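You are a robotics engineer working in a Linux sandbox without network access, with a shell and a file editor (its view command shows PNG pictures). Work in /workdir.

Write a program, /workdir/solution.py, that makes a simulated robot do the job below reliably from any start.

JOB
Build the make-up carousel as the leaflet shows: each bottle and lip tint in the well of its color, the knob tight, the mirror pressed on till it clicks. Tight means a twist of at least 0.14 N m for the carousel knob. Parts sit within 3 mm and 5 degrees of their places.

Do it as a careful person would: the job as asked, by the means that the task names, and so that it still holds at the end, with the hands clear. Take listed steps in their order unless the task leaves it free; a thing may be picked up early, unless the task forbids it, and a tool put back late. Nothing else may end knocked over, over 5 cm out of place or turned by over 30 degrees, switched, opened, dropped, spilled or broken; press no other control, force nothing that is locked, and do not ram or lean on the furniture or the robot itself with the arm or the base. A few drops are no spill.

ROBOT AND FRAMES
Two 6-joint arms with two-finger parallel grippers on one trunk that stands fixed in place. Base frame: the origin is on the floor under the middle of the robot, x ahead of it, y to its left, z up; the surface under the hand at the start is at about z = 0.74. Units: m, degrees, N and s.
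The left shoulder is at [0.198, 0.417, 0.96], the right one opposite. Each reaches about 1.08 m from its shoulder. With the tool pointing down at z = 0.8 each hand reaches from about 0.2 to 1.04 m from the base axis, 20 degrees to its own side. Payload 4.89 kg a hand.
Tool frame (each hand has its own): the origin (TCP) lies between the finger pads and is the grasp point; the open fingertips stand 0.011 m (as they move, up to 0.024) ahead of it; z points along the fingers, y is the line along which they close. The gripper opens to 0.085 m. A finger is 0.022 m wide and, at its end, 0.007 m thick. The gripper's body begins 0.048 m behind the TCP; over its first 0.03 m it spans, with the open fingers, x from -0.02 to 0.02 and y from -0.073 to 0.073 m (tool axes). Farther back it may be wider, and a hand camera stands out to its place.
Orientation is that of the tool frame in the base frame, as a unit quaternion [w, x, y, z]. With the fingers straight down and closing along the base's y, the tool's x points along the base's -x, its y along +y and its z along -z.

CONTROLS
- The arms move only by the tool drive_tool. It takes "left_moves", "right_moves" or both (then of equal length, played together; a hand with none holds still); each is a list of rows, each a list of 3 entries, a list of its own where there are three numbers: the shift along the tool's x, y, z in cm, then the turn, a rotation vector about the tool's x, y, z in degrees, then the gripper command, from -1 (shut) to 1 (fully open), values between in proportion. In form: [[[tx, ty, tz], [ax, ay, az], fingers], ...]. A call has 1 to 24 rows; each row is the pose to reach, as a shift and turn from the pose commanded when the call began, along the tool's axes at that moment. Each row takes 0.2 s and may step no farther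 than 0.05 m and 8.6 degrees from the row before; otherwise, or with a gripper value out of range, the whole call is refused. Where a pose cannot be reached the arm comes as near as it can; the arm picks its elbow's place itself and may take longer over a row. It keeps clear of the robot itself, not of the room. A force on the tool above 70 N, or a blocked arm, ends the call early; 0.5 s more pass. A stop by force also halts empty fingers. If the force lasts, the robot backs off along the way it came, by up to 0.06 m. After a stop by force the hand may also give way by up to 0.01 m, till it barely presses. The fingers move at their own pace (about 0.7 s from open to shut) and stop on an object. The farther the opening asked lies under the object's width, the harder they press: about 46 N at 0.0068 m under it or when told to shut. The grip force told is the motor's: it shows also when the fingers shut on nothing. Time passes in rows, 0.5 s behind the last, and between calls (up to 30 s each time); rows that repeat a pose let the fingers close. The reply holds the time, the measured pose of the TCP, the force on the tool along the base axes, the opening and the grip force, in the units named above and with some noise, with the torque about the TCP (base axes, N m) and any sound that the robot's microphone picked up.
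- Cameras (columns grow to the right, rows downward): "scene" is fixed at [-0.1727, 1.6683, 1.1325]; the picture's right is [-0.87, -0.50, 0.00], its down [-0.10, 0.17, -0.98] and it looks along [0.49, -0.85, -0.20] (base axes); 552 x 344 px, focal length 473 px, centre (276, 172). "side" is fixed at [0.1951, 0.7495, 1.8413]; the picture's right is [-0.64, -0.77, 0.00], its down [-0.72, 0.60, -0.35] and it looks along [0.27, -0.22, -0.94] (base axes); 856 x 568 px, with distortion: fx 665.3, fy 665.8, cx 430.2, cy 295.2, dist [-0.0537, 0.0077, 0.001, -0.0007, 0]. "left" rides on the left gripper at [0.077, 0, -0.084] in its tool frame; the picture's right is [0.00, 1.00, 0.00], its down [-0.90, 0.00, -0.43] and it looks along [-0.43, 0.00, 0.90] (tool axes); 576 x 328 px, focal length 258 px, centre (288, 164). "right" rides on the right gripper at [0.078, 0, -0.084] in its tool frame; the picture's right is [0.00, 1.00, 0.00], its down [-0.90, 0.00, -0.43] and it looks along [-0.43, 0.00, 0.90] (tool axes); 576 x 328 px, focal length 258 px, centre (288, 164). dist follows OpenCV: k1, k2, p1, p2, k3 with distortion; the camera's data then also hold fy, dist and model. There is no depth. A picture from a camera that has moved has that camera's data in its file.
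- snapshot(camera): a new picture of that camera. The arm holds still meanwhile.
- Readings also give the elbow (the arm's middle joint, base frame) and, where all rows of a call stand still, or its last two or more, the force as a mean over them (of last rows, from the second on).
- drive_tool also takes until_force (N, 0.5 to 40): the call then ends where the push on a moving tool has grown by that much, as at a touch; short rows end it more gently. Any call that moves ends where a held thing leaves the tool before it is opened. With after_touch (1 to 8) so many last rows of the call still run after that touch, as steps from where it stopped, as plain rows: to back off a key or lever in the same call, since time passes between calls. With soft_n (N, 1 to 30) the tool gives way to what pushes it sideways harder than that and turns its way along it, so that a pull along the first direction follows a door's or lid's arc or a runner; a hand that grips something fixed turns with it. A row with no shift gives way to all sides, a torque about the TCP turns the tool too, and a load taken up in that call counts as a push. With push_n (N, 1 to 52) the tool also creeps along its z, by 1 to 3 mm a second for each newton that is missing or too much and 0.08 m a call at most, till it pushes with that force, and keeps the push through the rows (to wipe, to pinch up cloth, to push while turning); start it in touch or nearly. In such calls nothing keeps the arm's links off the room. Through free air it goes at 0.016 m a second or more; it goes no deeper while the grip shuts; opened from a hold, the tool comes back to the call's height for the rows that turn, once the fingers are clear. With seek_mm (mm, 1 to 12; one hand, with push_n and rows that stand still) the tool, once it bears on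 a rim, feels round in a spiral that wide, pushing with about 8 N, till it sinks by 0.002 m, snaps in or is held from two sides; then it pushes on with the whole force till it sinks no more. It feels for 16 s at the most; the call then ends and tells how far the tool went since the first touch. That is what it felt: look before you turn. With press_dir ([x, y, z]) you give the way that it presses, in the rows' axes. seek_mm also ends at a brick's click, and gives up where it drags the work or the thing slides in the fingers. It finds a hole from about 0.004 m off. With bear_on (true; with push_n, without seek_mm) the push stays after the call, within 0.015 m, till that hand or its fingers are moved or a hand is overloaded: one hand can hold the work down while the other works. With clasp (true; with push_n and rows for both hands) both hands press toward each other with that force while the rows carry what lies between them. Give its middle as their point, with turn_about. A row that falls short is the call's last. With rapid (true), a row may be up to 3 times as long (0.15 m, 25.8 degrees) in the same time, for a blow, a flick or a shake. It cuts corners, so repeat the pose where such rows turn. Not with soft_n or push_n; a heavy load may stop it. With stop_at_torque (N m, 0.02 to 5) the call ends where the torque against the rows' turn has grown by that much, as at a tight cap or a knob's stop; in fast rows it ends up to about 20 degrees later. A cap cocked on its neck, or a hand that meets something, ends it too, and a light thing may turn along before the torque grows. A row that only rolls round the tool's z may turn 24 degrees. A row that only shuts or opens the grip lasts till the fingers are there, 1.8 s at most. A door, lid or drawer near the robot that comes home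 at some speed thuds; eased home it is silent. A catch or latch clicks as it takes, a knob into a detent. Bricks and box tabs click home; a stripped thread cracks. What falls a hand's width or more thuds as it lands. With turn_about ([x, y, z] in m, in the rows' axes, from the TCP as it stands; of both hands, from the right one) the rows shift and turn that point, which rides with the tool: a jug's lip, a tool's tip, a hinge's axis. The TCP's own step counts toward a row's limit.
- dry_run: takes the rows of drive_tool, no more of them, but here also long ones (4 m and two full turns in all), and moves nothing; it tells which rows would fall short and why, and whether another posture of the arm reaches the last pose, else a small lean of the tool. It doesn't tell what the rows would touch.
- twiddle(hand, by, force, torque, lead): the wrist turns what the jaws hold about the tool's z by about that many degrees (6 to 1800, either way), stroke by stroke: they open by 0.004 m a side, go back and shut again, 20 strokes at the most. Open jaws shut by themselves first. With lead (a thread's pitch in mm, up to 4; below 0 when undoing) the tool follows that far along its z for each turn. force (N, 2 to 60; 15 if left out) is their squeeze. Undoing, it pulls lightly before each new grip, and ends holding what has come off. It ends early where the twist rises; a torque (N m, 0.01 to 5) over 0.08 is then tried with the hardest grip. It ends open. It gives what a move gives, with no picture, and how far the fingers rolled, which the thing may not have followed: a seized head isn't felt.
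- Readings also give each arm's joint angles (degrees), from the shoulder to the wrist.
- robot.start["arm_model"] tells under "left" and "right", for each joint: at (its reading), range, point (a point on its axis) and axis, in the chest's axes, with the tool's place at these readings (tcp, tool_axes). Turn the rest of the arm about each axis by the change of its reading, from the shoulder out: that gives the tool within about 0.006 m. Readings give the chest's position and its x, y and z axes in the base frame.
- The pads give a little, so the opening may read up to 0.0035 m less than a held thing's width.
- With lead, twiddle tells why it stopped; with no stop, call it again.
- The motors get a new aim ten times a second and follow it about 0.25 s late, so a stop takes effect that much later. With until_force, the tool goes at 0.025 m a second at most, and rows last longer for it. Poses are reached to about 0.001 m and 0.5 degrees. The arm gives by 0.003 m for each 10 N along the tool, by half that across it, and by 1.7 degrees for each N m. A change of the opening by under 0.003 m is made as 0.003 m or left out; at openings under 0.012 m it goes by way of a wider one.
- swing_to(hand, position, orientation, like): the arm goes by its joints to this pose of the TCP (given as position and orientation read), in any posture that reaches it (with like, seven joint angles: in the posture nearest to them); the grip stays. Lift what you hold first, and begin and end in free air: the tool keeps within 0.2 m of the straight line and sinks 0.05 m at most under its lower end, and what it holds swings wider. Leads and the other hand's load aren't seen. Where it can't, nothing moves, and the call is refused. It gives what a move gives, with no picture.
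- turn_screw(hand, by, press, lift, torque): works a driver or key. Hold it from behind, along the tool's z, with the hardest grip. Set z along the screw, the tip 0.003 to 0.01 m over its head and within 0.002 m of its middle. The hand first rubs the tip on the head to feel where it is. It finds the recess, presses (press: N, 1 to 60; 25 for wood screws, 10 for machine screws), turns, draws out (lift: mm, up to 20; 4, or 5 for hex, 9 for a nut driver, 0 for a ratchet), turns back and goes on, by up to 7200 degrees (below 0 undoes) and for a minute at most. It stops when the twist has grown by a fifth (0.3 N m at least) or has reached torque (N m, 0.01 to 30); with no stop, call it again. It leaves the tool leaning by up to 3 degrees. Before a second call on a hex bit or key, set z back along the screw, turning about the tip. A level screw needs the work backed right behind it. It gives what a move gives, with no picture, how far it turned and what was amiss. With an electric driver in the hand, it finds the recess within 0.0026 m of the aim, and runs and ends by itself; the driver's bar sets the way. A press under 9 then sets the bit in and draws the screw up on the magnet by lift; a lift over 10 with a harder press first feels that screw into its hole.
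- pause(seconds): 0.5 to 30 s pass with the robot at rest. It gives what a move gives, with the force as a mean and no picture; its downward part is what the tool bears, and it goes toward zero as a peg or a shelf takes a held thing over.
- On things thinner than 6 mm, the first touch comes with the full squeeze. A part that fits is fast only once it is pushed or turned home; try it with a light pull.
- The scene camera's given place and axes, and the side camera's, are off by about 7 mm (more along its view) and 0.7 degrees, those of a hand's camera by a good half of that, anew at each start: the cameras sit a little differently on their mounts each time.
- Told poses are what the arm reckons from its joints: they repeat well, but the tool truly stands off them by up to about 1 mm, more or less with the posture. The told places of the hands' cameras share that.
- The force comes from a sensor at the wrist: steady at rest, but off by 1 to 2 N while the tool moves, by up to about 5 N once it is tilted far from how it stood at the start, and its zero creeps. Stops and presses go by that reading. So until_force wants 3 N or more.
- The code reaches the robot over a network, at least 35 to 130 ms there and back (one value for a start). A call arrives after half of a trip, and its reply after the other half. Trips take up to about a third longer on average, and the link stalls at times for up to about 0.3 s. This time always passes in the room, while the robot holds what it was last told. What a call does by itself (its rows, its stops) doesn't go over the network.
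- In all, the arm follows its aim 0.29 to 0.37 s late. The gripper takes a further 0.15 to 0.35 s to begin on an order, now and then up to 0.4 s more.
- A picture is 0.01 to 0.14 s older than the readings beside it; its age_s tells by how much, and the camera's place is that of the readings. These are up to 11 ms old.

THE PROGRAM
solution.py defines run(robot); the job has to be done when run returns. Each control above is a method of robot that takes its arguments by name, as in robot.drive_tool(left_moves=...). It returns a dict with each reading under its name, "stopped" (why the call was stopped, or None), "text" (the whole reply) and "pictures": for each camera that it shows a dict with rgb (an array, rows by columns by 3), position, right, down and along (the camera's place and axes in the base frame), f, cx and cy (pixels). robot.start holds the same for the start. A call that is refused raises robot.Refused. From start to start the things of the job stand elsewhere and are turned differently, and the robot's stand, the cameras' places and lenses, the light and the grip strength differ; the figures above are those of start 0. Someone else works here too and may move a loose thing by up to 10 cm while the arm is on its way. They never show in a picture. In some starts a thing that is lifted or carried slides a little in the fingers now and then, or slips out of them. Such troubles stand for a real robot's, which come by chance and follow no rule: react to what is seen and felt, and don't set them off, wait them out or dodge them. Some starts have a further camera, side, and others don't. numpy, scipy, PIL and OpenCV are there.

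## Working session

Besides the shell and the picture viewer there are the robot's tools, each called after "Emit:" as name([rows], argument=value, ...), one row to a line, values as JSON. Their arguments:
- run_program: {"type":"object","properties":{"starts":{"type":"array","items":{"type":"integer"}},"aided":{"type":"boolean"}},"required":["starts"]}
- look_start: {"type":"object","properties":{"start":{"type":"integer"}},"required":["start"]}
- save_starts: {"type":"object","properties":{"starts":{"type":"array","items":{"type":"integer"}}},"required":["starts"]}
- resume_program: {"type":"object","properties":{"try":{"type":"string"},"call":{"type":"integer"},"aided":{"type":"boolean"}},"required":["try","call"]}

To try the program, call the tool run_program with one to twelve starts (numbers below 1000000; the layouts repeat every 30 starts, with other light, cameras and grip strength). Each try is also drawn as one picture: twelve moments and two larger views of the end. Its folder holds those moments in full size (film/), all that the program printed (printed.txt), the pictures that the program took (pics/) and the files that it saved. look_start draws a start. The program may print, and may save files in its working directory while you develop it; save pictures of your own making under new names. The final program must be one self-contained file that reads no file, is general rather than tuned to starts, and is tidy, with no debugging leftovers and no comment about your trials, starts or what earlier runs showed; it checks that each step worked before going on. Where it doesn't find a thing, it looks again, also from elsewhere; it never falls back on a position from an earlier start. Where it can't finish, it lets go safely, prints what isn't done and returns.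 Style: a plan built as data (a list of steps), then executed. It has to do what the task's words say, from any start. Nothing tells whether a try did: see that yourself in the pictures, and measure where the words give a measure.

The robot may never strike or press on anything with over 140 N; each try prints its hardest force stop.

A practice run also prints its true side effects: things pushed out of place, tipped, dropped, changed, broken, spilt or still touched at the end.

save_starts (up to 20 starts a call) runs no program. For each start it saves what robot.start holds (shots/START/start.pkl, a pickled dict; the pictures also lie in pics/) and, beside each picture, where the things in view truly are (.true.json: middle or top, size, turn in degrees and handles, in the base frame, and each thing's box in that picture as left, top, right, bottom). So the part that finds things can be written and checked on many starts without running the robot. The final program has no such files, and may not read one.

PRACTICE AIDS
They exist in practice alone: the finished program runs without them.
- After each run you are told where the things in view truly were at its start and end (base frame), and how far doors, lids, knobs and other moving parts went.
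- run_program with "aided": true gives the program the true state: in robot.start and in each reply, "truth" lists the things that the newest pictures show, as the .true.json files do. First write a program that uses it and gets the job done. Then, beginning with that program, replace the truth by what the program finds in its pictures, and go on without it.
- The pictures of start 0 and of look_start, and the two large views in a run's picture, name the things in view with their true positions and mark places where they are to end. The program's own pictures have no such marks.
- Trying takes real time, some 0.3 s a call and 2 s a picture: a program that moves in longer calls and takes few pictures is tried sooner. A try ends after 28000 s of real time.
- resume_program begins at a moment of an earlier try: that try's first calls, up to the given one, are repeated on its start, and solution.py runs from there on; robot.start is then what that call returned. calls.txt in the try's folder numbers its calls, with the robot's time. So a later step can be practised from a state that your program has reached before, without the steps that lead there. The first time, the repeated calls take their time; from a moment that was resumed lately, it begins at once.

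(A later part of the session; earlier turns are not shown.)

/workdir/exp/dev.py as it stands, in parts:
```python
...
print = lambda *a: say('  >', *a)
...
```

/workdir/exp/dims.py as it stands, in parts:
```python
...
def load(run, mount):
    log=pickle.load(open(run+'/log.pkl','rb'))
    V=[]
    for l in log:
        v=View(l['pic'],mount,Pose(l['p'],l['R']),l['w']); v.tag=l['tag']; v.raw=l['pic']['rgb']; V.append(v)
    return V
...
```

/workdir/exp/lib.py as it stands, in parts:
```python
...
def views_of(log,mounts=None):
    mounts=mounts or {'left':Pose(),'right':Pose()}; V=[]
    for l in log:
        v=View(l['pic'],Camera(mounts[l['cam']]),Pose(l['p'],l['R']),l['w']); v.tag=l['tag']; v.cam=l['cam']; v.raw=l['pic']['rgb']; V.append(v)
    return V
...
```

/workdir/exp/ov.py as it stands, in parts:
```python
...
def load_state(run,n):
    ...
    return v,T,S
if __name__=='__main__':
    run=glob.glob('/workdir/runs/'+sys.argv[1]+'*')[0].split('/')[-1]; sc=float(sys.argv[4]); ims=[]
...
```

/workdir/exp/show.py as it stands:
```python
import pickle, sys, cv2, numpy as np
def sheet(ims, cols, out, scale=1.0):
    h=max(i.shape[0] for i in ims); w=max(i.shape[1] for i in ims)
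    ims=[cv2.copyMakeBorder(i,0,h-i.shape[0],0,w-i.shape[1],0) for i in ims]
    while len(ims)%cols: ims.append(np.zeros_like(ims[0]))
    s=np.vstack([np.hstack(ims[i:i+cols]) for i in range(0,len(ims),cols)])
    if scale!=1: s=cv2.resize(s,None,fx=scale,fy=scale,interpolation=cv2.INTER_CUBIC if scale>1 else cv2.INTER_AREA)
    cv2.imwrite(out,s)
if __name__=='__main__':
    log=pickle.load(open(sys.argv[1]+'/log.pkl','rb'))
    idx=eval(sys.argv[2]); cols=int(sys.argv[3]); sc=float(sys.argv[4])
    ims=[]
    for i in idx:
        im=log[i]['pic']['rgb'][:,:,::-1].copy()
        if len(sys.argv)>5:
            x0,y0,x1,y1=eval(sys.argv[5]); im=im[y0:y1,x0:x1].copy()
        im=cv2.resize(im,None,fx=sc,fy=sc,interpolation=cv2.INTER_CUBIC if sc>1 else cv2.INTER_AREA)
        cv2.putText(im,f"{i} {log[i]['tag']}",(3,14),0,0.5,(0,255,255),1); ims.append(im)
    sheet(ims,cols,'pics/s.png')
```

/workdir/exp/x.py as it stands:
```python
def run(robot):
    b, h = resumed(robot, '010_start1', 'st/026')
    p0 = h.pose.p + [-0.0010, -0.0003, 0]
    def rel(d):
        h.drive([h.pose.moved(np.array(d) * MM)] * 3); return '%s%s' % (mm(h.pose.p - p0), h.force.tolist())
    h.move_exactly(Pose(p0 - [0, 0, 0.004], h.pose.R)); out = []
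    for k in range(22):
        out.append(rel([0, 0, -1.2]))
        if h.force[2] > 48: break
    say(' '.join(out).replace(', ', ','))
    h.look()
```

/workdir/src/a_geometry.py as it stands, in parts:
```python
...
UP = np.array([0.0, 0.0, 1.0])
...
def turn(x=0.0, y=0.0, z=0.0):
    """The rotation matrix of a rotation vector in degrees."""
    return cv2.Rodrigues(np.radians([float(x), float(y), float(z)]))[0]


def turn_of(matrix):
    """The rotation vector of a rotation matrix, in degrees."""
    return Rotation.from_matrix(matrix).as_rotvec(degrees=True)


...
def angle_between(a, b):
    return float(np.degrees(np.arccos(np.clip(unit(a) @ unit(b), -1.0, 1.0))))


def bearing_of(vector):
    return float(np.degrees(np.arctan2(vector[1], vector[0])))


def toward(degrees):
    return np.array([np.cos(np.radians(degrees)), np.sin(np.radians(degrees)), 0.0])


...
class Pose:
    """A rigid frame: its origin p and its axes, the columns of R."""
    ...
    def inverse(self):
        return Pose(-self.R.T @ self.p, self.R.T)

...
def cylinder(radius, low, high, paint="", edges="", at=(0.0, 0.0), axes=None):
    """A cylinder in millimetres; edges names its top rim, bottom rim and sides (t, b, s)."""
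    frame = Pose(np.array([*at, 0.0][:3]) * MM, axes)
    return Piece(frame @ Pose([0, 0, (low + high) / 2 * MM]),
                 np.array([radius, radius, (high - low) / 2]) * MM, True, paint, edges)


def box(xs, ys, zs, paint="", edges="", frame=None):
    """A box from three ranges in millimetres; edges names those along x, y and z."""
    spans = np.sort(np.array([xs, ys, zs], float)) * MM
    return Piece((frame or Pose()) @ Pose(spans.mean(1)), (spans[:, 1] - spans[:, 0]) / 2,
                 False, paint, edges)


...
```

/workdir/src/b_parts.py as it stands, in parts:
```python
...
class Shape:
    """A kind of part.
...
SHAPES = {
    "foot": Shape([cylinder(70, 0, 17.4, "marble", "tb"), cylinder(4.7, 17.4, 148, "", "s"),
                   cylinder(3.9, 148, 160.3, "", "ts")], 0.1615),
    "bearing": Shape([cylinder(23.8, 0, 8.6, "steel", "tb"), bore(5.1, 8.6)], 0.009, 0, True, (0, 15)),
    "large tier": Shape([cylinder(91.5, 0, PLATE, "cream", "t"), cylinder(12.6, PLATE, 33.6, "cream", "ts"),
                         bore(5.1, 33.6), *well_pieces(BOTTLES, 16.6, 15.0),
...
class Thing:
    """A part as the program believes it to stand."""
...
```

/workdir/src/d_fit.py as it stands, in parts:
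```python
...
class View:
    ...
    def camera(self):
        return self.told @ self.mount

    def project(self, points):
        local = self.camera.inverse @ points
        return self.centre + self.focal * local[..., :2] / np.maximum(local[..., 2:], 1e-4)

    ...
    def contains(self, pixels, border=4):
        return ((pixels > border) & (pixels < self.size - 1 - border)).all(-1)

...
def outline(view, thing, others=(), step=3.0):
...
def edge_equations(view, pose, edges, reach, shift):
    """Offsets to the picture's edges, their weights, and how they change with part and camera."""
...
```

```bash
cd /workdir && cat exp/lib.py exp/dims.py; sed -n 1,60p exp/d3.py; cat exp/xbase.py; ./lg 017
```

```text
import pickle,sys,glob,json,time
for f in sorted(glob.glob('/workdir/src/*.py')): exec(compile(open(f).read(),f,'exec'))
from show import sheet
class FakeRobot:
    class Refused(Exception): pass
    def __init__(s,n): s.start=pickle.load(open(f'/workdir/shots/{n%30}/start.pkl','rb'))
def truth(s): return json.load(open(f'/workdir/shots/{s%30}/pics/000_scene.true.json'))['things']
def runlog(s): return pickle.load(open(sorted(glob.glob(f'/workdir/runs/0*_start{s}/log.pkl'))[-1],'rb'))
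def views_of(log,mounts=None):
    mounts=mounts or {'left':Pose(),'right':Pose()}; V=[]
    for l in log:
        v=View(l['pic'],Camera(mounts[l['cam']]),Pose(l['p'],l['R']),l['w']); v.tag=l['tag']; v.cam=l['cam']; v.raw=l['pic']['rgb']; V.append(v)
    return V
def pic_log(run):
    out=[]
    for f in sorted(glob.glob(run+'/pics/*.png')):
        n,cam=f.split('/')[-1][:-4].split('_')
        if n=='000' or cam not in('left','right'): continue
        pic=json.load(open(f[:-4]+'.json')); pic['rgb']=cv2.imread(f)[:,:,::-1].copy()
        ax=Rotation.from_matrix(np.array([pic['right'],pic['down'],pic['along']]).T).as_matrix()
        tool=Pose(pic['position'],ax)@CAMERA_ON_TOOL.inverse
        out.append(dict(cam=cam,pic=pic,p=tool.p,R=tool.R,w=0.085,tag=''))
    return out
def survey_log(s):
    run=sorted(glob.glob(f'/workdir/runs/00[78]_start{s}'))[-1]; L=pic_log(run)
    k=0
    for l in L:
        if l['pic']['position'][2]>1.22: l['tag']='wide'
        else: l['tag']='survey' if k<8 else 'calib'; k+=1
    return L
STARTS=[0,2,4,5,6,7,8,9,10,12,13,15,16,17,25]
def scene_of(V):
    sc=Scene(); sc.set_tray(*find_tray([v for v in V if v.cam=='left'],sc.level)[:2]); sc.set_leaflet(*find_leaflet(sc,[v for v in V if v.cam=='left'])); return sc
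def ortho(V,frame,half,pitch,z=0.0):
    g=level_grid(frame.raised(z),half,pitch); acc=np.zeros(g.shape); W=np.zeros(g.shape[:2])
    for v in V:
        px=v.project(g); w=v.contains(px)*(sample(v.uncovered(),px)>0.99)*unit(v.camera.p-g)[...,2]**60+1e-30
        b=w>W; acc[b]=sample(v.raw.astype(np.float32),px)[b]; W[b]=w[b]
    return acc[::-1,:,::-1].astype(np.uint8).copy()
NAMES={'carousel foot':'foot','turntable bearing':'bearing','large carousel tier':'large tier','carousel divider':'divider','carousel spacer':'spacer','small carousel tier':'small tier'}
def kind_of(n): return NAMES.get(n) or n.split()[0]+(' bottle' if 'lacquer' in n else ' tint')
def true_things(T,upright=True):
    out=[]
    for t in T:
        k=kind_of(t['name'])
        if upright and t['tilt']>2: continue
        out.append(Thing(k,Pose([*t['centre'][:2],t['foot_top_z'][0]],turn(z=t['yaw']))))
    return out
def overlay(v,things,S=2,colour=(0,255,0)):
    im=cv2.resize(v.raw[:,:,::-1],None,fx=S,fy=S,interpolation=cv2.INTER_CUBIC)
    for t in things:
        e=outline(v,t,[o.placed for o in things if o is not t])
        for p in (e.pixels+0.5)*S-0.5: cv2.circle(im,(int(p[0]*16),int(p[1]*16)),12,colour,-1,cv2.LINE_AA,4)
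    return im
def calibrated(s):
    p,R,T=pickle.load(open('/workdir/pics/cal.pkl','rb'))[s]
    V=views_of(survey_log(s),{'left':Pose(p,R),'right':Pose()})
    return V,[Thing(k,Pose(a,b)) for k,a,b in T]
def detected(s):
    p,R,T=pickle.load(open(f'/workdir/pics/det{s}.pkl','rb'))
    V=views_of(survey_log(s),{'left':Pose(p,R),'right':Pose()})
    return V,[Thing(k,Pose(a,b),c) for k,a,b,c in T]
def crop(v,t,others=(),S=None,size=150,draw=True,pad=1.3):
    c=v.project(t.middle); half=pad*v.focal*t.shape.extent/(v.camera.inverse@t.middle)[2]; S=size/2/half
    M=np.array([[S,0,(half-c[0])*S],[0,S,(half-c[1])*S]])
    im=cv2.warpAffine((255*(v.raw[:,:,::-1]/255.)**0.8).astype(np.uint8),M,(size,size),flags=cv2.INTER_CUBIC)
    if draw:
        e=outline(v,t,[o.placed for o in others if o is not t])
        for p in e.pixels@M[:,:2].T+M[:,2]: cv2.circle(im,(int(p[0]*16),int(p[1]*16)),12,(0,255,0),-1,cv2.LINE_AA,4)
    return im
def crops(V,t,T=(),n=4,**k):
    ok=[v for v in V if v.contains(v.project(t.middle),12) and (v.camera.inverse@t.middle)[2]>0 and outline(v,t).share>0.6]
    ok=sorted(ok,key=lambda v:np.linalg.norm(v.camera.p-t.middle))[:n]
    ims=[crop(v,t,T,**k) for v in ok]; sz=k.get('size',150)
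    return ims+[np.zeros((sz,sz,3),np.uint8)]*(n-len(ims))
import pickle,sys
for f in ('a_geometry','b_parts','c_gripper','d_fit'): exec(open(f'/workdir/src/{f}.py').read())
from show import sheet
def load(run, mount):
    log=pickle.load(open(run+'/log.pkl','rb'))
    V=[]
    for l in log:
        v=View(l['pic'],mount,Pose(l['p'],l['R']),l['w']); v.tag=l['tag']; v.raw=l['pic']['rgb']; V.append(v)
    return V
def crop(v,pose,pieces,half,S,centre=None,others=()):
    c=v.project(pose@np.array(centre if centre is not None else [0,0,0.02]))
    M=np.array([[S,0,(half-c[0])*S],[0,S,(half-c[1])*S]])
    im=cv2.warpAffine((255*(v.raw[:,:,::-1]/255.)**0.8).astype(np.uint8),M,(int(2*half*S),int(2*half*S)),flags=cv2.INTER_CUBIC)
    if pieces:
        e=outline(v,pose,pieces,others)
        for p in e.pixels@M[:,:2].T+M[:,2]: cv2.circle(im,(int(p[0]*16),int(p[1]*16)),14,(0,255,0),-1,cv2.LINE_AA,4)
    return im[::-1,::-1].copy()
def solve(items,mount,reaches=(6,4,3,2,1.5,1.5,1.5),free_mount=False,verbose=False):
    """items: list of dict(views,pose,make(dims)->pieces,dims,dof mask)"""
    for reach in reaches:
        n=6+sum(6+len(it['dims']) for it in items); H=np.zeros((n,n)); g=np.zeros(n); k=6; res=[]
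        for it in items:
            nd=len(it['dims']); names=list(it['dims']); pcs=it['make'](**it['dims'])
            for v in it['views']:
                for pi in range(len(pcs)):
                  for ed in pcs[pi].edges:
                    only=[Piece(p.pose,p.half,p.round,p.paint,ed if j==pi else '') for j,p in enumerate(pcs)]
                    try: e=outline(v,it['pose'],only,it.get('others',()))
                    except ValueError: continue
                    if len(e.points)<2: continue
                    off,w,bp,bc=edge_equations(v,it['pose'],e,reach)
                    J=np.zeros((len(off),n)); J[:,:6]=bc; J[:,k:k+6]=bp
                    loc=(it['pose']@pcs[pi].pose).inverse@e.points/np.maximum(pcs[pi].half,1e-9)
                    for di,nm in enumerate(names):
                        d2=dict(it['dims']); d2[nm]+=0.1; p2=it['make'](**d2)[pi]
                        J[:,k+6+di]=(((it['pose']@p2.pose)@(loc*p2.half)-e.points)*bp[:,:3]).sum(1)/0.1
                    H+=J.T@(J*w[:,None]); g+=J.T@(w*off); res+=list(off[w>0.2])
            H[range(k,k+6),range(k,k+6)]+=1/np.array(it.get('sig',[.01,.01,.01,1e-4,1e-4,10]))**2
            H[range(k+6,k+6+nd),range(k+6,k+6+nd)]+=1/1.0**2
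            k+=6+nd
        H[range(6),range(6)]+=1/np.array([.004]*3+[.4]*3)**2 if free_mount else 1e14
        x=np.linalg.solve(H,g); m=mount@Pose(x[:3],turn(*x[3:6])); mount.p,mount.R=m.p,m.R; k=6
        for it in items:
            it['pose']=Pose(it['pose'].p+x[k:k+3],turn(*x[k+3:k+6])@it['pose'].R)
            for di,nm in enumerate(it['dims']): it['dims'][nm]+=x[k+6+di]
            k+=6+len(it['dims'])
    print('rms',np.std(res).round(3),len(res),'mount',(mount.p*1000).round(2),turn_of(mount.R).round(3))
    for it in items: print(it['name'],it['pose'].p.round(4),'tilt %.1f yaw %.1f'%(it['pose'].tilt,bearing_of(it['pose'].R[:,0])),{k:round(float(v),2) for k,v in it['dims'].items()})
from dims import *
mount=Pose(*pickle.load(open('pics/mount.pkl','rb'))); V=load('runs/006_start1',mount)
u=toward(-135); w=toward(-45); o=np.array([0.774,0.16,0.748]); P=lambda a,b,z=0:o+u*a+w*b+UP*z
vs=lambda *t:[v for v in V if v.tag in t]
def small(R=54,hub=13,H=38,at=38,wr=12,wt=14,pl=4,hole=5.6,wi=10):
    p=[cylinder(R,0,3,"cream",""),cylinder(hub,4,H,"cream","ts"),cylinder(hole,H,H+0.01,"","t")]
    for i in range(4):
        a=toward(90*i)[:2]*at; p+=[cylinder(wr,pl,wt,'',"tbs",a),cylinder(wi,wt,wt+.01,'','t',a)]
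    return p
def large(hub,H,at,wr,wt,pl,hole,wi):
    p=[cylinder(92,0,3,"cream",""),cylinder(hub,4,H,"cream","ts"),cylinder(hole,H,H+0.01,"","t")]
    for i in range(4):
        a=toward(45+90*i)[:2]*at; p+=[cylinder(wr,pl,wt,'',"tbs",a),cylinder(wi,wt,wt+.01,'','t',a)]
    return p
Z=[.003,.003,1e-6,1e-4,1e-4,10]
I=[dict(name='small',views=vs('small'),pose=Pose([0.682,-0.003,0.748],turn(z=-135)),make=small,dims=dict(hub=12.6,H=38,at=37.7,wr=11.5,wt=16,hole=5.,pl=5,wi=9.7),sig=Z),
 dict(name='large',views=vs('large'),pose=Pose([0.95,0.315,0.748],turn(z=-135)),make=large,dims=dict(hub=11.5,H=34,at=63,wr=16.5,wt=15,hole=5.,pl=5,wi=14.7),sig=Z),
 dict(name='foot',views=vs('post','foot'),pose=Pose(o),make=lambda R,h,r,s,rt,H:[cylinder(R,0,h,'','tb'),cylinder(r,h,s,'','st'),cylinder(rt,s,H,'','st')],dims=dict(R=70,h=16,r=4.3,s=149,rt=3.6,H=161),sig=Z),
 dict(name='bearing',views=vs('bearing'),pose=Pose([0.735,0.388,0.748]),make=lambda R,h,hole:[cylinder(R,0,h,'','tb'),cylinder(hole,h,h+.01,'','t')],dims=dict(R=24,h=9,hole=5),sig=Z),
 dict(name='spacer',views=vs('spacer'),pose=Pose([0.561,0.006,0.748]),make=lambda R,h,hole:[cylinder(R,0,h,'','tbs'),cylinder(hole,h,h+.01,'','t')],dims=dict(R=13,h=46,hole=6.5),sig=Z),
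 dict(name='blue',views=vs('blue'),pose=Pose([0.876,0.439,0.748]),make=lambda R,b,h,r,c,H:[cylinder(R,b,h,'','bs'),cylinder(r,c,H,'','tbs')],dims=dict(R=12.5,b=2,h=28,r=7.5,c=37,H=62),sig=Z),
 dict(name='pink',views=vs('pink'),pose=Pose([0.387,0.017,0.748]),make=lambda R,h,r,H:[cylinder(R,0,h,'','bs'),cylinder(r,h,H,'','tbs')],dims=dict(R=8.5,h=24,r=9,H=66),sig=Z),
 dict(name='divider',views=vs('divider'),pose=Pose([0.509,-0.064,0.748],turn(z=-135)),make=lambda a,t,H:[box((-a+5,a-5),(-t,t),(H-1,H),'','x'),box((-a,a),(-t,t),(12,H-5),'','z')],dims=dict(a=28,t=2,H=50),sig=Z),
]
def tri(tag,pix):
    A=np.zeros((3,3)); b=np.zeros(3)
    for v,p in pix:
        d=unit(v.rays(p)); M=np.eye(3)-np.outer(d,d); A+=M; b+=M@v.camera.p
    return np.linalg.solve(A,b)
def px(tag,p,h,lst):
    W=vs(tag); W=[W[0],W[2],W[3],W[5],W[-1]]; out=[]
    for k,(x,y) in lst.items():
        c=W[k].project(np.array(p)+[0,0,0.02]); out.append((W[k],c-(np.array([x-240*k,y])-120)/(120/h)))
    return tri(tag,out)
wa=px('washer',P(.2,-.08,-.015),32,{0:(153,40),1:(388,42),2:(680,78),3:(883,128),4:(1000,88)})
kn=px('knob',P(-.058,-.18,-.005),45,{1:(350,76),2:(593,72),3:(845,64),4:(1086,108)})
mi=px('mirror',P(.28,.045,-.01),70,{0:(132,98),1:(369,108),2:(624,122),4:(1058,118)})
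so=px('mirror',P(.28,.045,-.01),70,{0:(60,28),4:(1022,182)})
print(wa,kn,mi,so)
I+=[dict(name='washer',views=vs('washer'),pose=Pose([*wa[:2],0.748]),make=lambda R,h,r,H,t:[cylinder(R,t,h,'','tb'),cylinder(r,h,H,'','tb')],dims=dict(R=10,t=wa[2]*1000-748-4.5,h=wa[2]*1000-748-3,r=4,H=wa[2]*1000-748),sig=Z),
 dict(name='knob',views=vs('knob'),pose=Pose([*kn[:2],0.748]),make=lambda R,h,r2,h2,r,H:[cylinder(R,0,h,'','tbs'),cylinder(r2,h,h2,'','t'),cylinder(r,h2,H,'','ts')],dims=dict(R=15,h=15,r2=12,h2=18,r=4.3,H=kn[2]*1000-748),sig=Z),
 dict(name='mirror',views=vs('mirror'),pose=Pose(mi-[0,0,0.003],turn_onto([1,0,0],unit(so-mi+[0,0,0.003]))@np.eye(3)),make=lambda R,t,r,a,b,hole:[cylinder(R,-t,t,'','tb'),cylinder(r,a,b,'','tbs',axes=turn(y=90)),cylinder(hole,b,b+.01,'','t',axes=turn(y=90))],dims=dict(R=24,t=2.5,r=9,a=27,b=39,hole=5),sig=[.003,.003,.003,5,5,5])]
d=unit(so-mi+[0,0,0.003]); y=unit(np.cross(UP,d)); I[-1]['pose'].R=np.array([d,y,np.cross(d,y)]).T
solve(I,mount,(4,3,2.5,2,2,1.5,1.5,1.5,1.5),True)
pickle.dump((mount.p,mount.R),open('pics/mount2.pkl','wb'))
pickle.dump([(it['name'],it['pose'].p,it['pose'].R,it['make'](**it['dims']) and it['dims']) for it in I],open('pics/items.pkl','wb'))
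ims=[]
for it,h,cz in zip(I[1:],(135,32,60,60,70,70,80,32,45,70),(.01,.15,.005,.025,.03,.03,.025,.008,.015,0)):
    W=it['views']
    for v in [W[0],W[2],W[-2]]: ims.append(crop(v,it['pose'],it['make'](**it['dims']),h,125/h,[0,0,cz]))
sheet(ims,6,'pics/s.png')

def resumed(robot, run, pic):
    global LOGF
    LOGF = open('log.txt', 'w'); os.makedirs('st', exist_ok=True); DEV.pop('resume', None); DEV['text'] = 400
    b = Builder(Spy(robot)); S = pickle.load(open('/workdir/runs/%s/%s.pkl' % (run, pic), 'rb')); restore(b, S)
    for h in b.hands: h.read(robot.start)
    return b, b.hands[S.get('side') == 'right']
def st(h, tag=''):
    h.read(h.robot.r.pause(seconds=0.5)); say(tag, 'p', mm(h.pose.p), 'F', h.force.tolist(), 'T', h.torque.round(2).tolist())
seen bearing 0.82 [0.02,-0.26,-0.27] [0,0,0] t0
take #68 bearing left c39 lean 38 world 38/38 tip [-6.0,3.0,8.0] gap 6
seen bearing 0.79 [0.07,-0.18,0.11] [0,0,0] t0
#73 uf7.0 z=773.6 F=[1.9,1.2,-0.5] w=59.2 | 
seen bearing 0.72 [0.11,0.08,-0.35] [0,0,0] t0
load 0.75 [-0.49,-0.05,-0.33] [0,0.2,0] w48.0
load 0.49 [0.4,-0.43,0.26] [0,0.2,0] w48.0
host foot 0.84 [0,0.04,0.03] [0.2,0,0.2]
load 0.56 [-0.06,-0.25,-0.05] [0,0.1,0] w48.0
host foot 0.88 [-0.04,-0.07,0.17] [0.1,0,0.1]
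#86 uf3.5 z=927.3 F=[1.9,1.4,-0.7] w=48.0 | 
#87 uf5.0 z=919.3 F=[1.3,0.8,0.6] w=48.0 | r 4: TOUCH
#88 uf3.5 z=919.3 F=[1.6,0.8,0.5] w=48.0 | r 4: TOUCH
#89 { z=880.0 F=[-0.2,1.8,20.0] w=48.0 | 
#90 { z=830.1 F=[2.1,0.2,20.0] w=48.0 | 
#91 { z=791.8 F=[1.7,0.6,23.1] w=48.0 | 
#92 { z=791.3 F=[1.3,0.6,30.0] w=48.0 | 
#93 { z=791.3 F=[0.7,0.9,35.7] w=48.0 | 
#94 { z=790.9 F=[-0.5,1.3,41.5] w=48.0 | 
#95 { z=790.9 F=[-0.8,1.3,45.4] w=48.0 | 
#96 { z=790.9 F=[-2.1,1.6,51.1] w=48.0 | 
#97 { z=790.8 F=[-2.5,1.7,56.7] w=48.0 | 
#98 uf6.0 z=790.9 F=[0.9,-1.1,2.9] w=48.0 | r 4: TOUCH
> bearing left 1.6
CP 1 call 101 t=154 cpu=7 pic=8 large tier
take #101 large tier left c16 lean -30 world 30/30 tip [4.0,6.0,22.0] gap 6
seen large tier 0.68 [-0.86,-0.26,1.2] [0.1,-0.1,-0.1] t0
#106 uf7.0 z=791.5 F=[-0.1,-0.1,1.1] w=36.7 | 
seen large tier 0.55 [2.09,-1.17,0.33] [0,0,0] t0
load 0.45 [-2.26,0.66,-1.45] [-0.1,-0.6,0.1] w24.9
#113 { z=929.1 F=[0,0,0.5] w=0 | r 4: the held thing left the tool; the commanded pose is now the measured one
! perform the left arm fell short: r 4 (left hand): the held thing left the tool; the commanded pose is now the measured one
^^^^^^^^^^^^^^^^^^^^^^^^^^^^^^^
File "solution.py",line 1035,in travel
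self.follow(path)
~~~~~~~~~~~^^^^^^
File "solution.py",line 921,in follow
raise Setback(f"the {self.side} arm fell short: {reply['stopped'] or 'out of reach'}")
<run_path>.Setback: the left arm fell short: r 4 (left hand): the held thing left the tool; the commanded pose is now the measured one

END t=173 cpu=12
```

```bash
cd /workdir && export OMP_NUM_THREADS=1 OPENBLAS_NUM_THREADS=1 && cd exp && python ov.py 017 "[9,10]" 1 2.4 - n; python - <<'E'
import json,glob
for f in sorted(glob.glob('/workdir/shots/1/pics/*side*.true.json'))[:1]:
    d=json.load(open(f))
    for t in (d if isinstance(d,list) else d.get('things',d)): print(t)
E
```

```text
{'name': 'carousel foot', 'centre': [0.774, 0.16, 0.829], 'size': [0.14, 0.14, 0.162], 'yaw': -135.0, 'tilt': 0, 'foot_top_z': [0.748, 0.909], 'box': [400, 205, 490, 293]}
{'name': 'turntable bearing', 'centre': [0.735, 0.388, 0.752], 'size': [0.048, 0.048, 0.009], 'yaw': -163.0, 'tilt': 0, 'foot_top_z': [0.748, 0.757], 'box': [324, 341, 357, 373]}
{'name': 'large carousel tier', 'centre': [0.95, 0.315, 0.765], 'size': [0.184, 0.184, 0.034], 'yaw': -135.0, 'tilt': 0, 'foot_top_z': [0.748, 0.782], 'box': [241, 169, 357, 278]}
{'name': 'carousel divider', 'centre': [0.509, -0.064, 0.773], 'size': [0.056, 0.004, 0.05], 'yaw': -135.0, 'tilt': 0, 'foot_top_z': [0.748, 0.798], 'box': [645, 284, 690, 298]}
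{'name': 'carousel divider', 'centre': [0.535, -0.089, 0.773], 'size': [0.056, 0.004, 0.05], 'yaw': -135.0, 'tilt': 0, 'foot_top_z': [0.748, 0.798], 'box': [647, 262, 691, 276]}
{'name': 'carousel divider', 'centre': [0.56, -0.115, 0.773], 'size': [0.056, 0.004, 0.05], 'yaw': -135.0, 'tilt': 0, 'foot_top_z': [0.748, 0.798], 'box': [647, 239, 692, 254]}
{'name': 'carousel divider', 'centre': [0.585, -0.14, 0.773], 'size': [0.056, 0.004, 0.05], 'yaw': -135.0, 'tilt': 0, 'foot_top_z': [0.748, 0.798], 'box': [648, 217, 669, 229]}
{'name': 'red nail lacquer', 'centre': [0.675, 0.244, 0.779], 'size': [0.028, 0.028, 0.062], 'yaw': 154.0, 'tilt': 0, 'foot_top_z': [0.748, 0.81], 'box': [431, 317, 450, 340]}
{'name': 'teal nail lacquer', 'centre': [0.887, 0.516, 0.779], 'size': [0.028, 0.028, 0.062], 'yaw': 167.0, 'tilt': 0, 'foot_top_z': [0.748, 0.81], 'box': [198, 315, 225, 338]}
{'name': 'yellow nail lacquer', 'centre': [0.716, 0.283, 0.779], 'size': [0.028, 0.028, 0.062], 'yaw': -133.0, 'tilt': 0, 'foot_top_z': [0.748, 0.81], 'box': [394, 312, 413, 335]}
{'name': 'blue nail lacquer', 'centre': [0.876, 0.439, 0.779], 'size': [0.028, 0.028, 0.062], 'yaw': -135.0, 'tilt': 0, 'foot_top_z': [0.748, 0.81], 'box': [246, 290, 270, 313]}
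{'name': 'carousel spacer', 'centre': [0.561, 0.006, 0.771], 'size': [0.026, 0.026, 0.046], 'yaw': -160.0, 'tilt': 0, 'foot_top_z': [0.748, 0.794], 'box': [598, 280, 623, 305]}
{'name': 'small carousel tier', 'centre': [0.682, -0.003, 0.767], 'size': [0.108, 0.108, 0.038], 'yaw': -135.0, 'tilt': 0, 'foot_top_z': [0.748, 0.786], 'box': [528, 201, 597, 267]}
{'name': 'pink lip tint', 'centre': [0.387, 0.017, 0.781], 'size': [0.018, 0.018, 0.066], 'yaw': 138.0, 'tilt': 0, 'foot_top_z': [0.748, 0.814], 'box': [671, 378, 699, 396]}
{'name': 'orange lip tint', 'centre': [0.615, 0.273, 0.781], 'size': [0.018, 0.018, 0.066], 'yaw': 146.0, 'tilt': 0, 'foot_top_z': [0.748, 0.814], 'box': [444, 360, 457, 379]}
{'name': 'purple lip tint', 'centre': [0.438, 0.074, 0.781], 'size': [0.018, 0.018, 0.066], 'yaw': -111.0, 'tilt': 0, 'foot_top_z': [0.748, 0.814], 'box': [620, 375, 645, 393]}
```

View /workdir/pics/a.png

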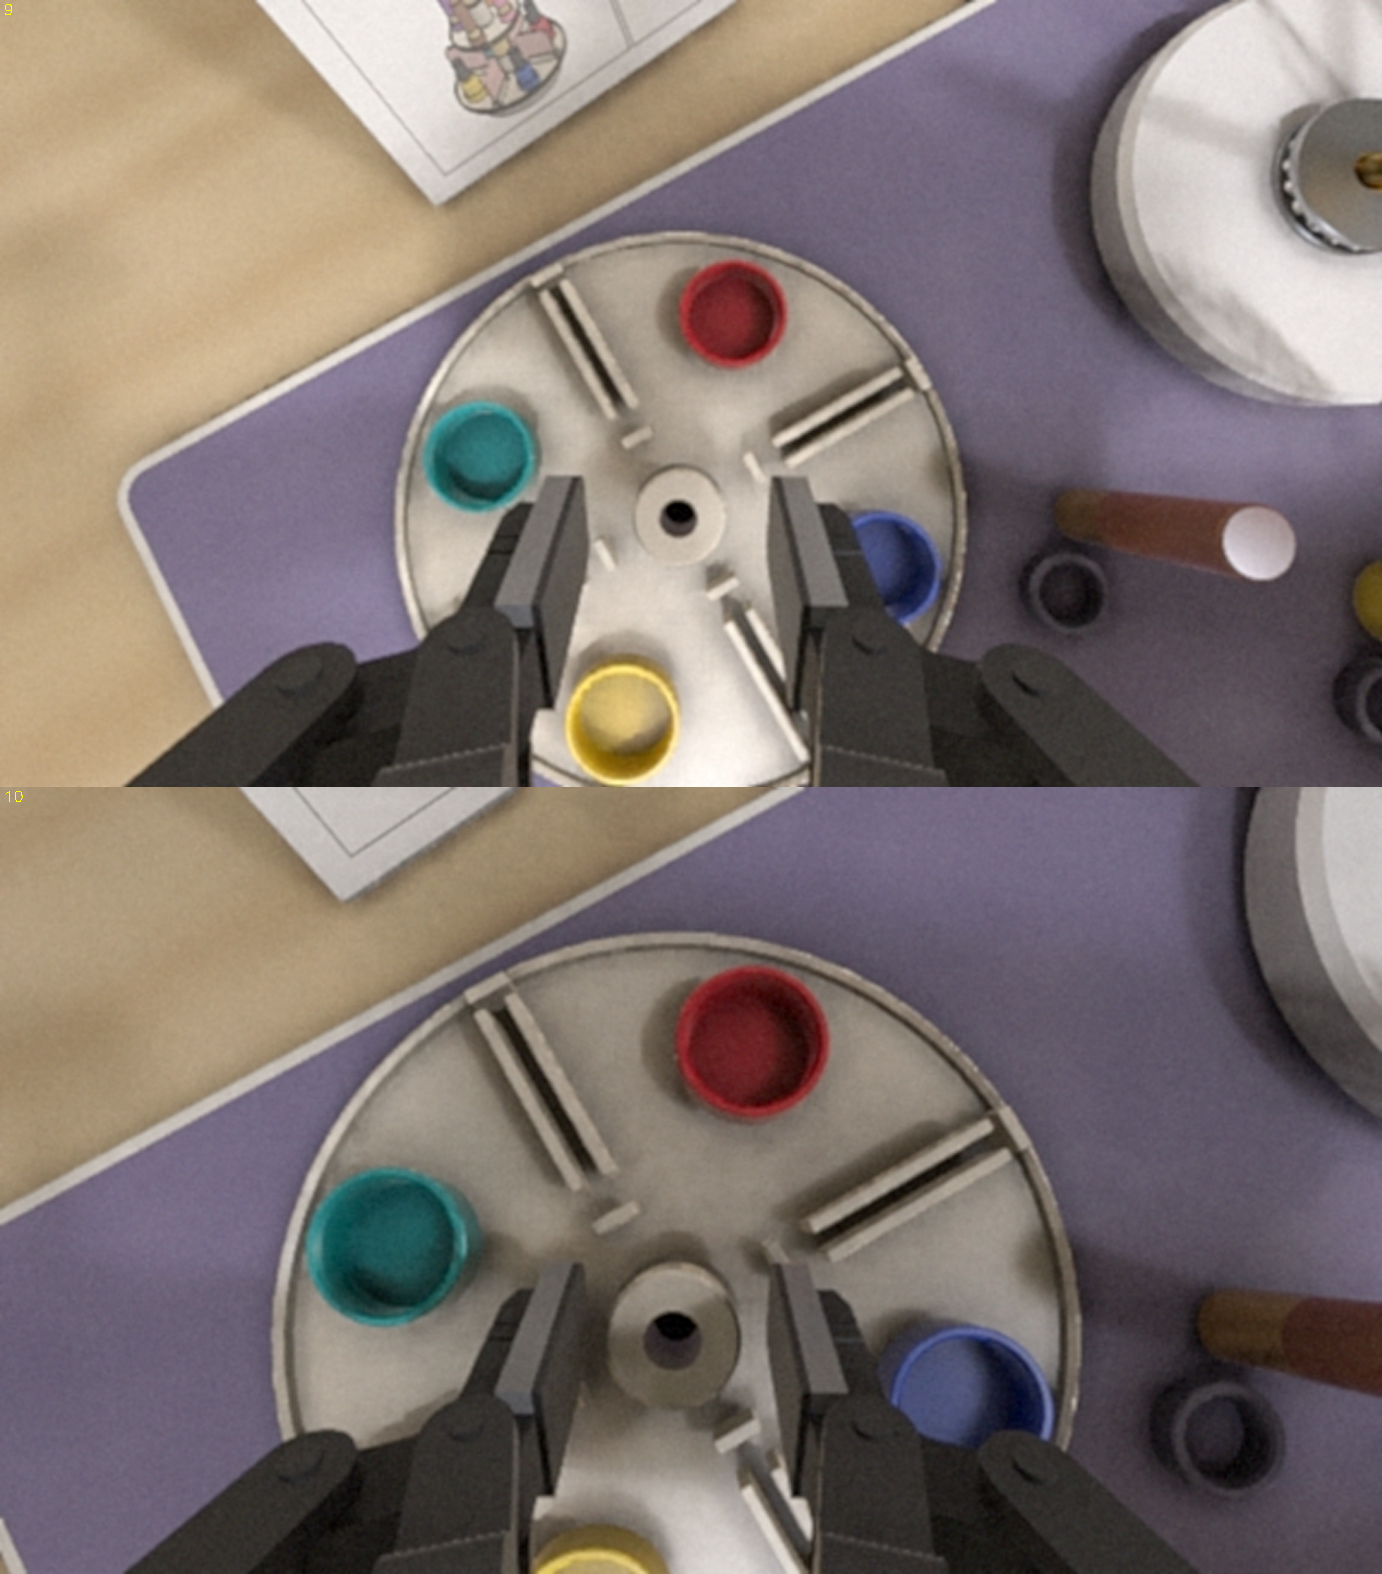

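```bash
cd /workdir && export OMP_NUM_THREADS=1 OPENBLAS_NUM_THREADS=1 && cd exp && cat > q.py <<'E'
from lib import *
log=pickle.load(open('/workdir/runs/006_start1/log.pkl','rb'))
m=Pose(*pickle.load(open('/workdir/pics/mount2.pkl','rb')))
V=views_of(log,{'left':m,'right':Pose()}) if 'cam' in log[0] else None
if V is None:
    for l in log: l['cam']='left'
    V=views_of(log,{'left':m})
import collections
print(collections.Counter(v.tag for v in V))
for tag in ('large','small','foot','post'):
    print(tag,[(i,round(angle_between(v.camera.axis,-UP)),round(v.camera.p[2]-.748,3)) for i,v in enumerate(V) if v.tag==tag])
print(m.p*1000,turn_of(m.R))
E
python q.py
```

```text
Counter({'mirror': 9, 'divider': 9, 'washer': 9, 'spacer': 9, 'pink': 9, 'post': 8, 'foot': 8, 'small': 8, 'knob': 8, 'bearing': 8, 'blue': 7, 'large': 3})
large [(0, 30, np.float64(0.16)), (1, 53, np.float64(0.116)), (2, 45, np.float64(0.135))]
small [(19, 30, np.float64(0.145)), (20, 53, np.float64(0.112)), (21, 45, np.float64(0.122)), (22, 25, np.float64(0.152)), (23, 50, np.float64(0.117)), (24, 47, np.float64(0.117)), (25, 25, np.float64(0.151)), (26, 50, np.float64(0.119))]
foot [(11, 3, np.float64(0.257)), (12, 30, np.float64(0.225)), (13, 53, np.float64(0.161)), (14, 45, np.float64(0.187)), (15, 25, np.float64(0.234)), (16, 50, np.float64(0.172)), (17, 47, np.float64(0.182)), (18, 25, np.float64(0.234))]
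post [(3, 30, np.float64(0.267)), (4, 53, np.float64(0.233)), (5, 45, np.float64(0.246)), (6, 25, np.float64(0.275)), (7, 50, np.float64(0.237)), (8, 47, np.float64(0.244)), (9, 25, np.float64(0.273)), (10, 50, np.float64(0.238))]
[2.26256338 0.27493832 4.40450363] [ 0.50030486 -0.01381199 -0.16765965]
```

```bash
cd /workdir && export OMP_NUM_THREADS=1 OPENBLAS_NUM_THREADS=1 && cd exp && cat > v6.py <<'E'
from lib import *
log=pickle.load(open('/workdir/runs/006_start1/log.pkl','rb'))
m=Pose(*pickle.load(open('/workdir/pics/mount2.pkl','rb')))
for l in log: l['cam']='left'
V=views_of(log,{'left':m})
def zoom(v,pt,w,h,S,T=()):
    c=v.project(np.array(pt)); M=np.array([[S,0,w/2-c[0]*S],[0,S,h/2-c[1]*S]])
    im=cv2.warpAffine((255*(v.raw[:,:,::-1]/255.)**0.9).astype(np.uint8),M,(w,h),flags=cv2.INTER_CUBIC)
    for t in T:
        e=outline(v,t,[o.placed for o in T if o is not t],step=4)
        for p in e.pixels@M[:,:2].T+M[:,2]: cv2.circle(im,(int(p[0]*16),int(p[1]*16)),16,(0,255,0),-1,cv2.LINE_AA,4)
    return im[::-1,::-1].copy()
E
cat > q.py <<'E'
from v6 import *
L=Thing('large tier',Pose([.95,.315,.748],turn(z=-135))); F=Thing('foot',Pose([.774,.16,.748])); Sm=Thing('small tier',Pose([.682,-.003,.748],turn(z=-135)))
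ims=[zoom(V[1],L.middle,1300,560,4.2),zoom(V[20],Sm.middle,650,400,3.8),zoom(V[13],F.pose.p+UP*.015,650,400,3.8)]
cv2.imwrite('/workdir/pics/a.png',np.vstack([ims[0],np.hstack(ims[1:])]))
E
python q.py
```

```text
(no output)
```

View /workdir/pics/a.png

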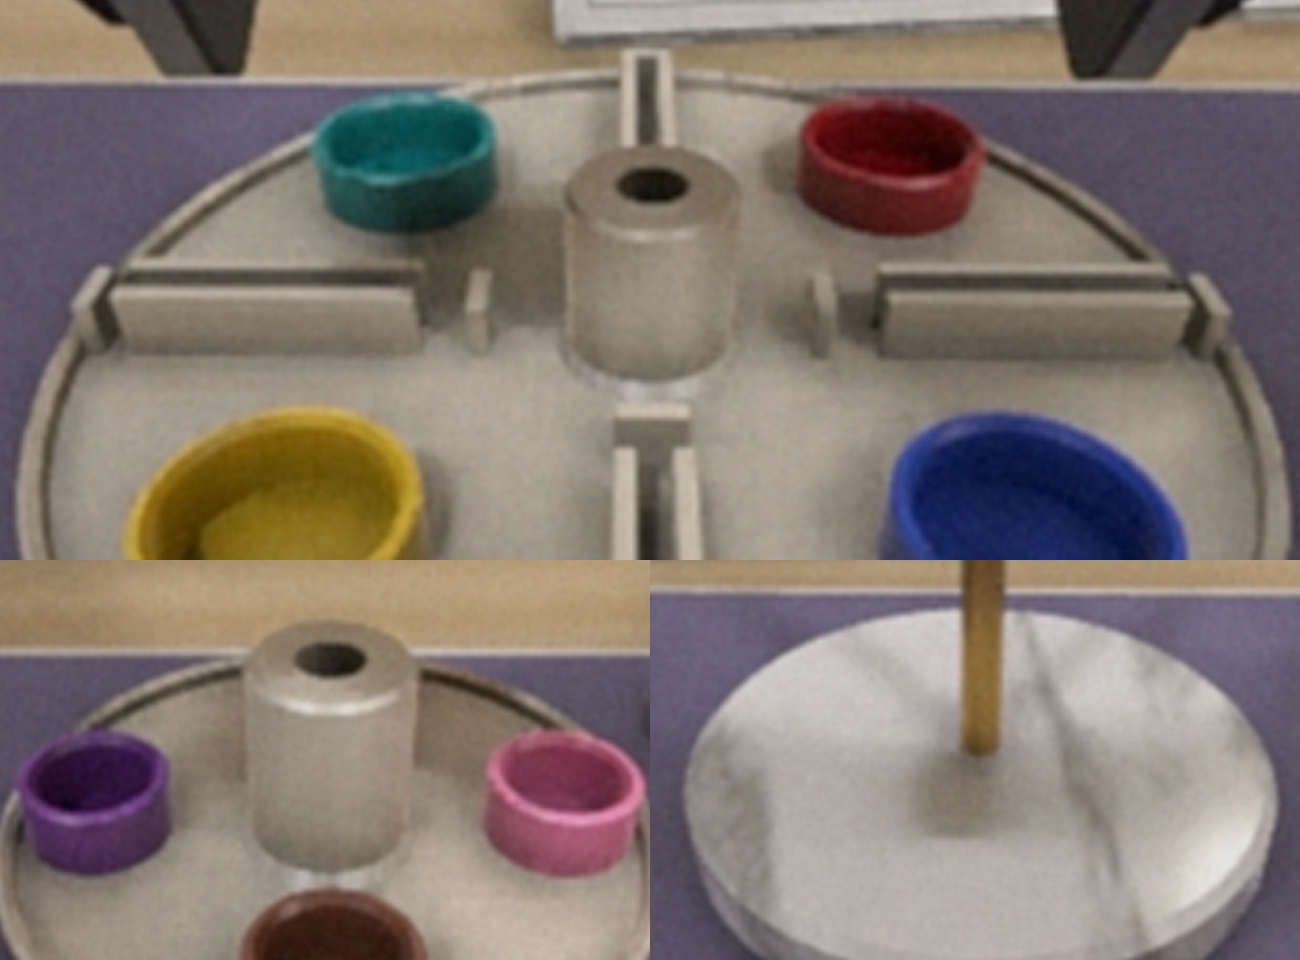

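```bash
cd /workdir && export OMP_NUM_THREADS=1 OPENBLAS_NUM_THREADS=1 && cd exp && cat > dm.py <<'E'
from v6 import *
from ov import load_state
def solve(items,mount,reaches=(4,3,2,1.5,1.5,1.5,1.2,1.2),free_mount=True):
    for reach in reaches:
        n=6+sum(6+len(it['dims']) for it in items); H=np.zeros((n,n)); g=np.zeros(n); k=6; res=[]
        for it in items:
            nd=len(it['dims']); names=list(it['dims']); pcs=it['make'](**it['dims']); it['res']=[]
            alt=[it['make'](**{**it['dims'],nm:it['dims'][nm]+0.1}) for nm in names]
            sh=Shape.__new__(Shape); sh.middle=UP*0.01; sh.extent=0.1; SHAPES['x']=sh
            for v in it['views']:
                for pi in range(len(pcs)):
                    if not pcs[pi].edges: continue
                    sh.pieces=[replace(p,edges=p.edges if j==pi else '') for j,p in enumerate(pcs)]
                    try: e=outline(v,Thing('x',it['pose']),it.get('others',()))
                    except ValueError: continue
                    if len(e.points)<2: continue
                    off,w,bp,bc=edge_equations(v,it['pose'],e,reach,np.zeros(2))
                    J=np.zeros((len(off),n)); J[:,:6]=bc; J[:,k:k+6]=bp
                    loc=(it['pose']@pcs[pi].pose).inverse@e.points/np.maximum(pcs[pi].half,1e-9)
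                    for di in range(nd):
                        p2=alt[di][pi]; J[:,k+6+di]=(((it['pose']@p2.pose)@(loc*p2.half)-e.points)*bp[:,:3]).sum(1)/0.1
                    H+=J.T@(J*w[:,None]); g+=J.T@(w*off); res+=list(off[w>0.2]); it['res']+=list(w)
            H[range(k,k+6),range(k,k+6)]+=1/np.array(it.get('sig',[.003,.003,1e-6,1e-4,1e-4,10]))**2
            H[range(k+6,k+6+nd),range(k+6,k+6+nd)]+=1/1.0**2
            k+=6+nd
        H[range(6),range(6)]+=1/np.array([.004]*3+[.4]*3)**2 if free_mount else 1e14
        x=np.linalg.solve(H,g); m=mount@Pose(x[:3],turn(*x[3:6])); mount.p,mount.R=m.p,m.R; k=6
        for it in items:
            it['pose']=Pose(it['pose'].p+x[k:k+3],turn(*x[k+3:k+6])@it['pose'].R)
            for di,nm in enumerate(it['dims']): it['dims'][nm]+=x[k+6+di]
            k+=6+len(it['dims'])
    print('rms',np.std(res).round(3),len(res),'mount',(mount.p*1000).round(2),turn_of(mount.R).round(3))
    for it in items: print(it['name'],it['pose'].p.round(4),'yaw %.1f w %.2f'%(bearing_of(it['pose'].R[:,0]),np.mean(it['res'])),{k:round(float(v),2) for k,v in it['dims'].items()})
def ring(ro,ri,lo,hi,at=(0,0),ed='t'):
    return [cylinder(ro,lo,hi,'',ed,at),cylinder(ri,hi,hi+.02,'','t',at)]
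def large(R,lip,Ri,hub,H,hole,at,wr,wi,wt,pl,st,so,si):
    p=[cylinder(R,0,3,'',''),cylinder(R,lip-.02,lip,'','t'),cylinder(Ri,lip,lip+.02,'','t'),cylinder(hub,4,H,"","ts"),cylinder(hole,H,H+0.01,"","t")]
    p[1]=replace(p[1],half=p[1].half*[1,1,1]); 
    for i in range(4):
        a=toward(45+90*i)[:2]*at; p+=[cylinder(wr,pl,wt,'',"tbs",a),cylinder(wi,wt,wt+.01,'','t',a)]
        p+=[box((35,81),(s*si,s*so),(pl,st),'','x',Pose(R=turn(z=90*i))) for s in(-1,1)]
    return p
def small(R,lip,Ri,hub,H,hole,at,wr,wi,wt,pl):
    p=[cylinder(R,0,3,'',''),cylinder(R,lip-.02,lip,'','t'),cylinder(Ri,lip,lip+.02,'','t'),cylinder(hub,4,H,"","ts"),cylinder(hole,H,H+0.01,"","t")]
    for i in range(4):
        a=toward(90*i)[:2]*at; p+=[cylinder(wr,pl,wt,'',"tbs",a),cylinder(wi,wt,wt+.01,'','t',a)]
    return p
def foot(R,h,R2,h2,r,s,rt,H): return [cylinder(R,0,h,'','tb'),cylinder(R2,h,h2,'','t'),cylinder(r,h2,s,'','s'),cylinder(rt,s,H,'','st')]
if __name__=='__main__':
    extra=[]
    for run,ns in (('010_start1',range(1,30)),('017_start1',(9,10))):
        for n in ns:
            try: v=load_state(run,n)[0]
            except FileNotFoundError: break
            v.mount=m; v.tag=run+str(n); extra.append(v)
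    near=lambda p,d,W:[v for v in W if np.linalg.norm(v.camera.p-p)<d and v.contains(v.project(np.array(p)),20) and (v.camera.inverse@np.array(p))[2]>0]
    pl,ps,pf=[.95,.315,.748],[.682,-.003,.748],[.774,.16,.748]
    I=[dict(name='large',views=near(pl,.36,V+extra),pose=Pose(pl,turn(z=-135)),make=large,dims=dict(R=91.5,lip=8,Ri=89,hub=12.6,H=33.6,hole=5.1,at=63.5,wr=16.6,wi=14.7,wt=15.5,pl=5.2,st=16.5,so=5.35,si=2.35)),
       dict(name='small',views=near(ps,.3,V+extra),pose=Pose(ps,turn(z=-135)),make=small,dims=dict(R=53.5,lip=8,Ri=51,hub=12.8,H=37.7,hole=5.2,at=38,wr=11.9,wi=9.6,wt=16,pl=5.2)),
       dict(name='foot',views=near(pf,.33,V+extra[:-2]),pose=Pose(pf),make=foot,dims=dict(R=70,h=16.5,R2=66,h2=19.5,r=4.7,s=148,rt=3.9,H=160.3))]
    print([len(i['views']) for i in I])
    solve(I,m)
    pickle.dump((m.p,m.R,[(i['pose'].p,i['pose'].R,i['dims']) for i in I]),open('/workdir/pics/dm.pkl','wb'))
    for i in I:
        sh=Shape.__new__(Shape); sh.middle=UP*0.01; sh.extent=0.1; sh.pieces=i['make'](**i['dims']); SHAPES[i['name']+'x']=sh
    L,Sm,F=[Thing(i['name']+'x',i['pose']) for i in I]
    ims=[zoom(V[1],L.middle,1300,520,4.2,[L]),zoom(extra[-1],L.middle,650,560,2.2,[L]),zoom(V[13],F.pose.p+UP*.015,650,560,3.8,[F])]
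    cv2.imwrite('/workdir/pics/a.png',np.vstack([ims[0],np.hstack(ims[1:])]))
E
time python dm.py
```

```text
[20, 39, 26]
rms 0.243 19794 mount [2.32 0.04 3.73] [ 0.424 -0.03  -0.176]
large [0.9499 0.3147 0.748 ] yaw -135.0 w 0.37 {'R': 92.27, 'lip': 7.76, 'Ri': 89.43, 'hub': 13.06, 'H': 33.47, 'hole': 5.16, 'at': 64.5, 'wr': 16.78, 'wi': 14.8, 'wt': 16.01, 'pl': 4.38, 'st': 16.69, 'so': 5.22, 'si': 2.23}
small [ 0.681  -0.0031  0.748 ] yaw -135.0 w 0.30 {'R': 54.24, 'lip': 7.86, 'Ri': 51.41, 'hub': 12.87, 'H': 37.62, 'hole': 5.21, 'at': 38.09, 'wr': 11.97, 'wi': 9.81, 'wt': 16.46, 'pl': 4.9}
foot [0.7729 0.1593 0.748 ] yaw 0.0 w 0.44 {'R': 70.1, 'h': 16.98, 'R2': 67.18, 'h2': 20.42, 'r': 4.68, 's': 148.0, 'rt': 3.86, 'H': 160.23}
real	0m10.490s
user	0m9.982s
sys	0m0.501s
```

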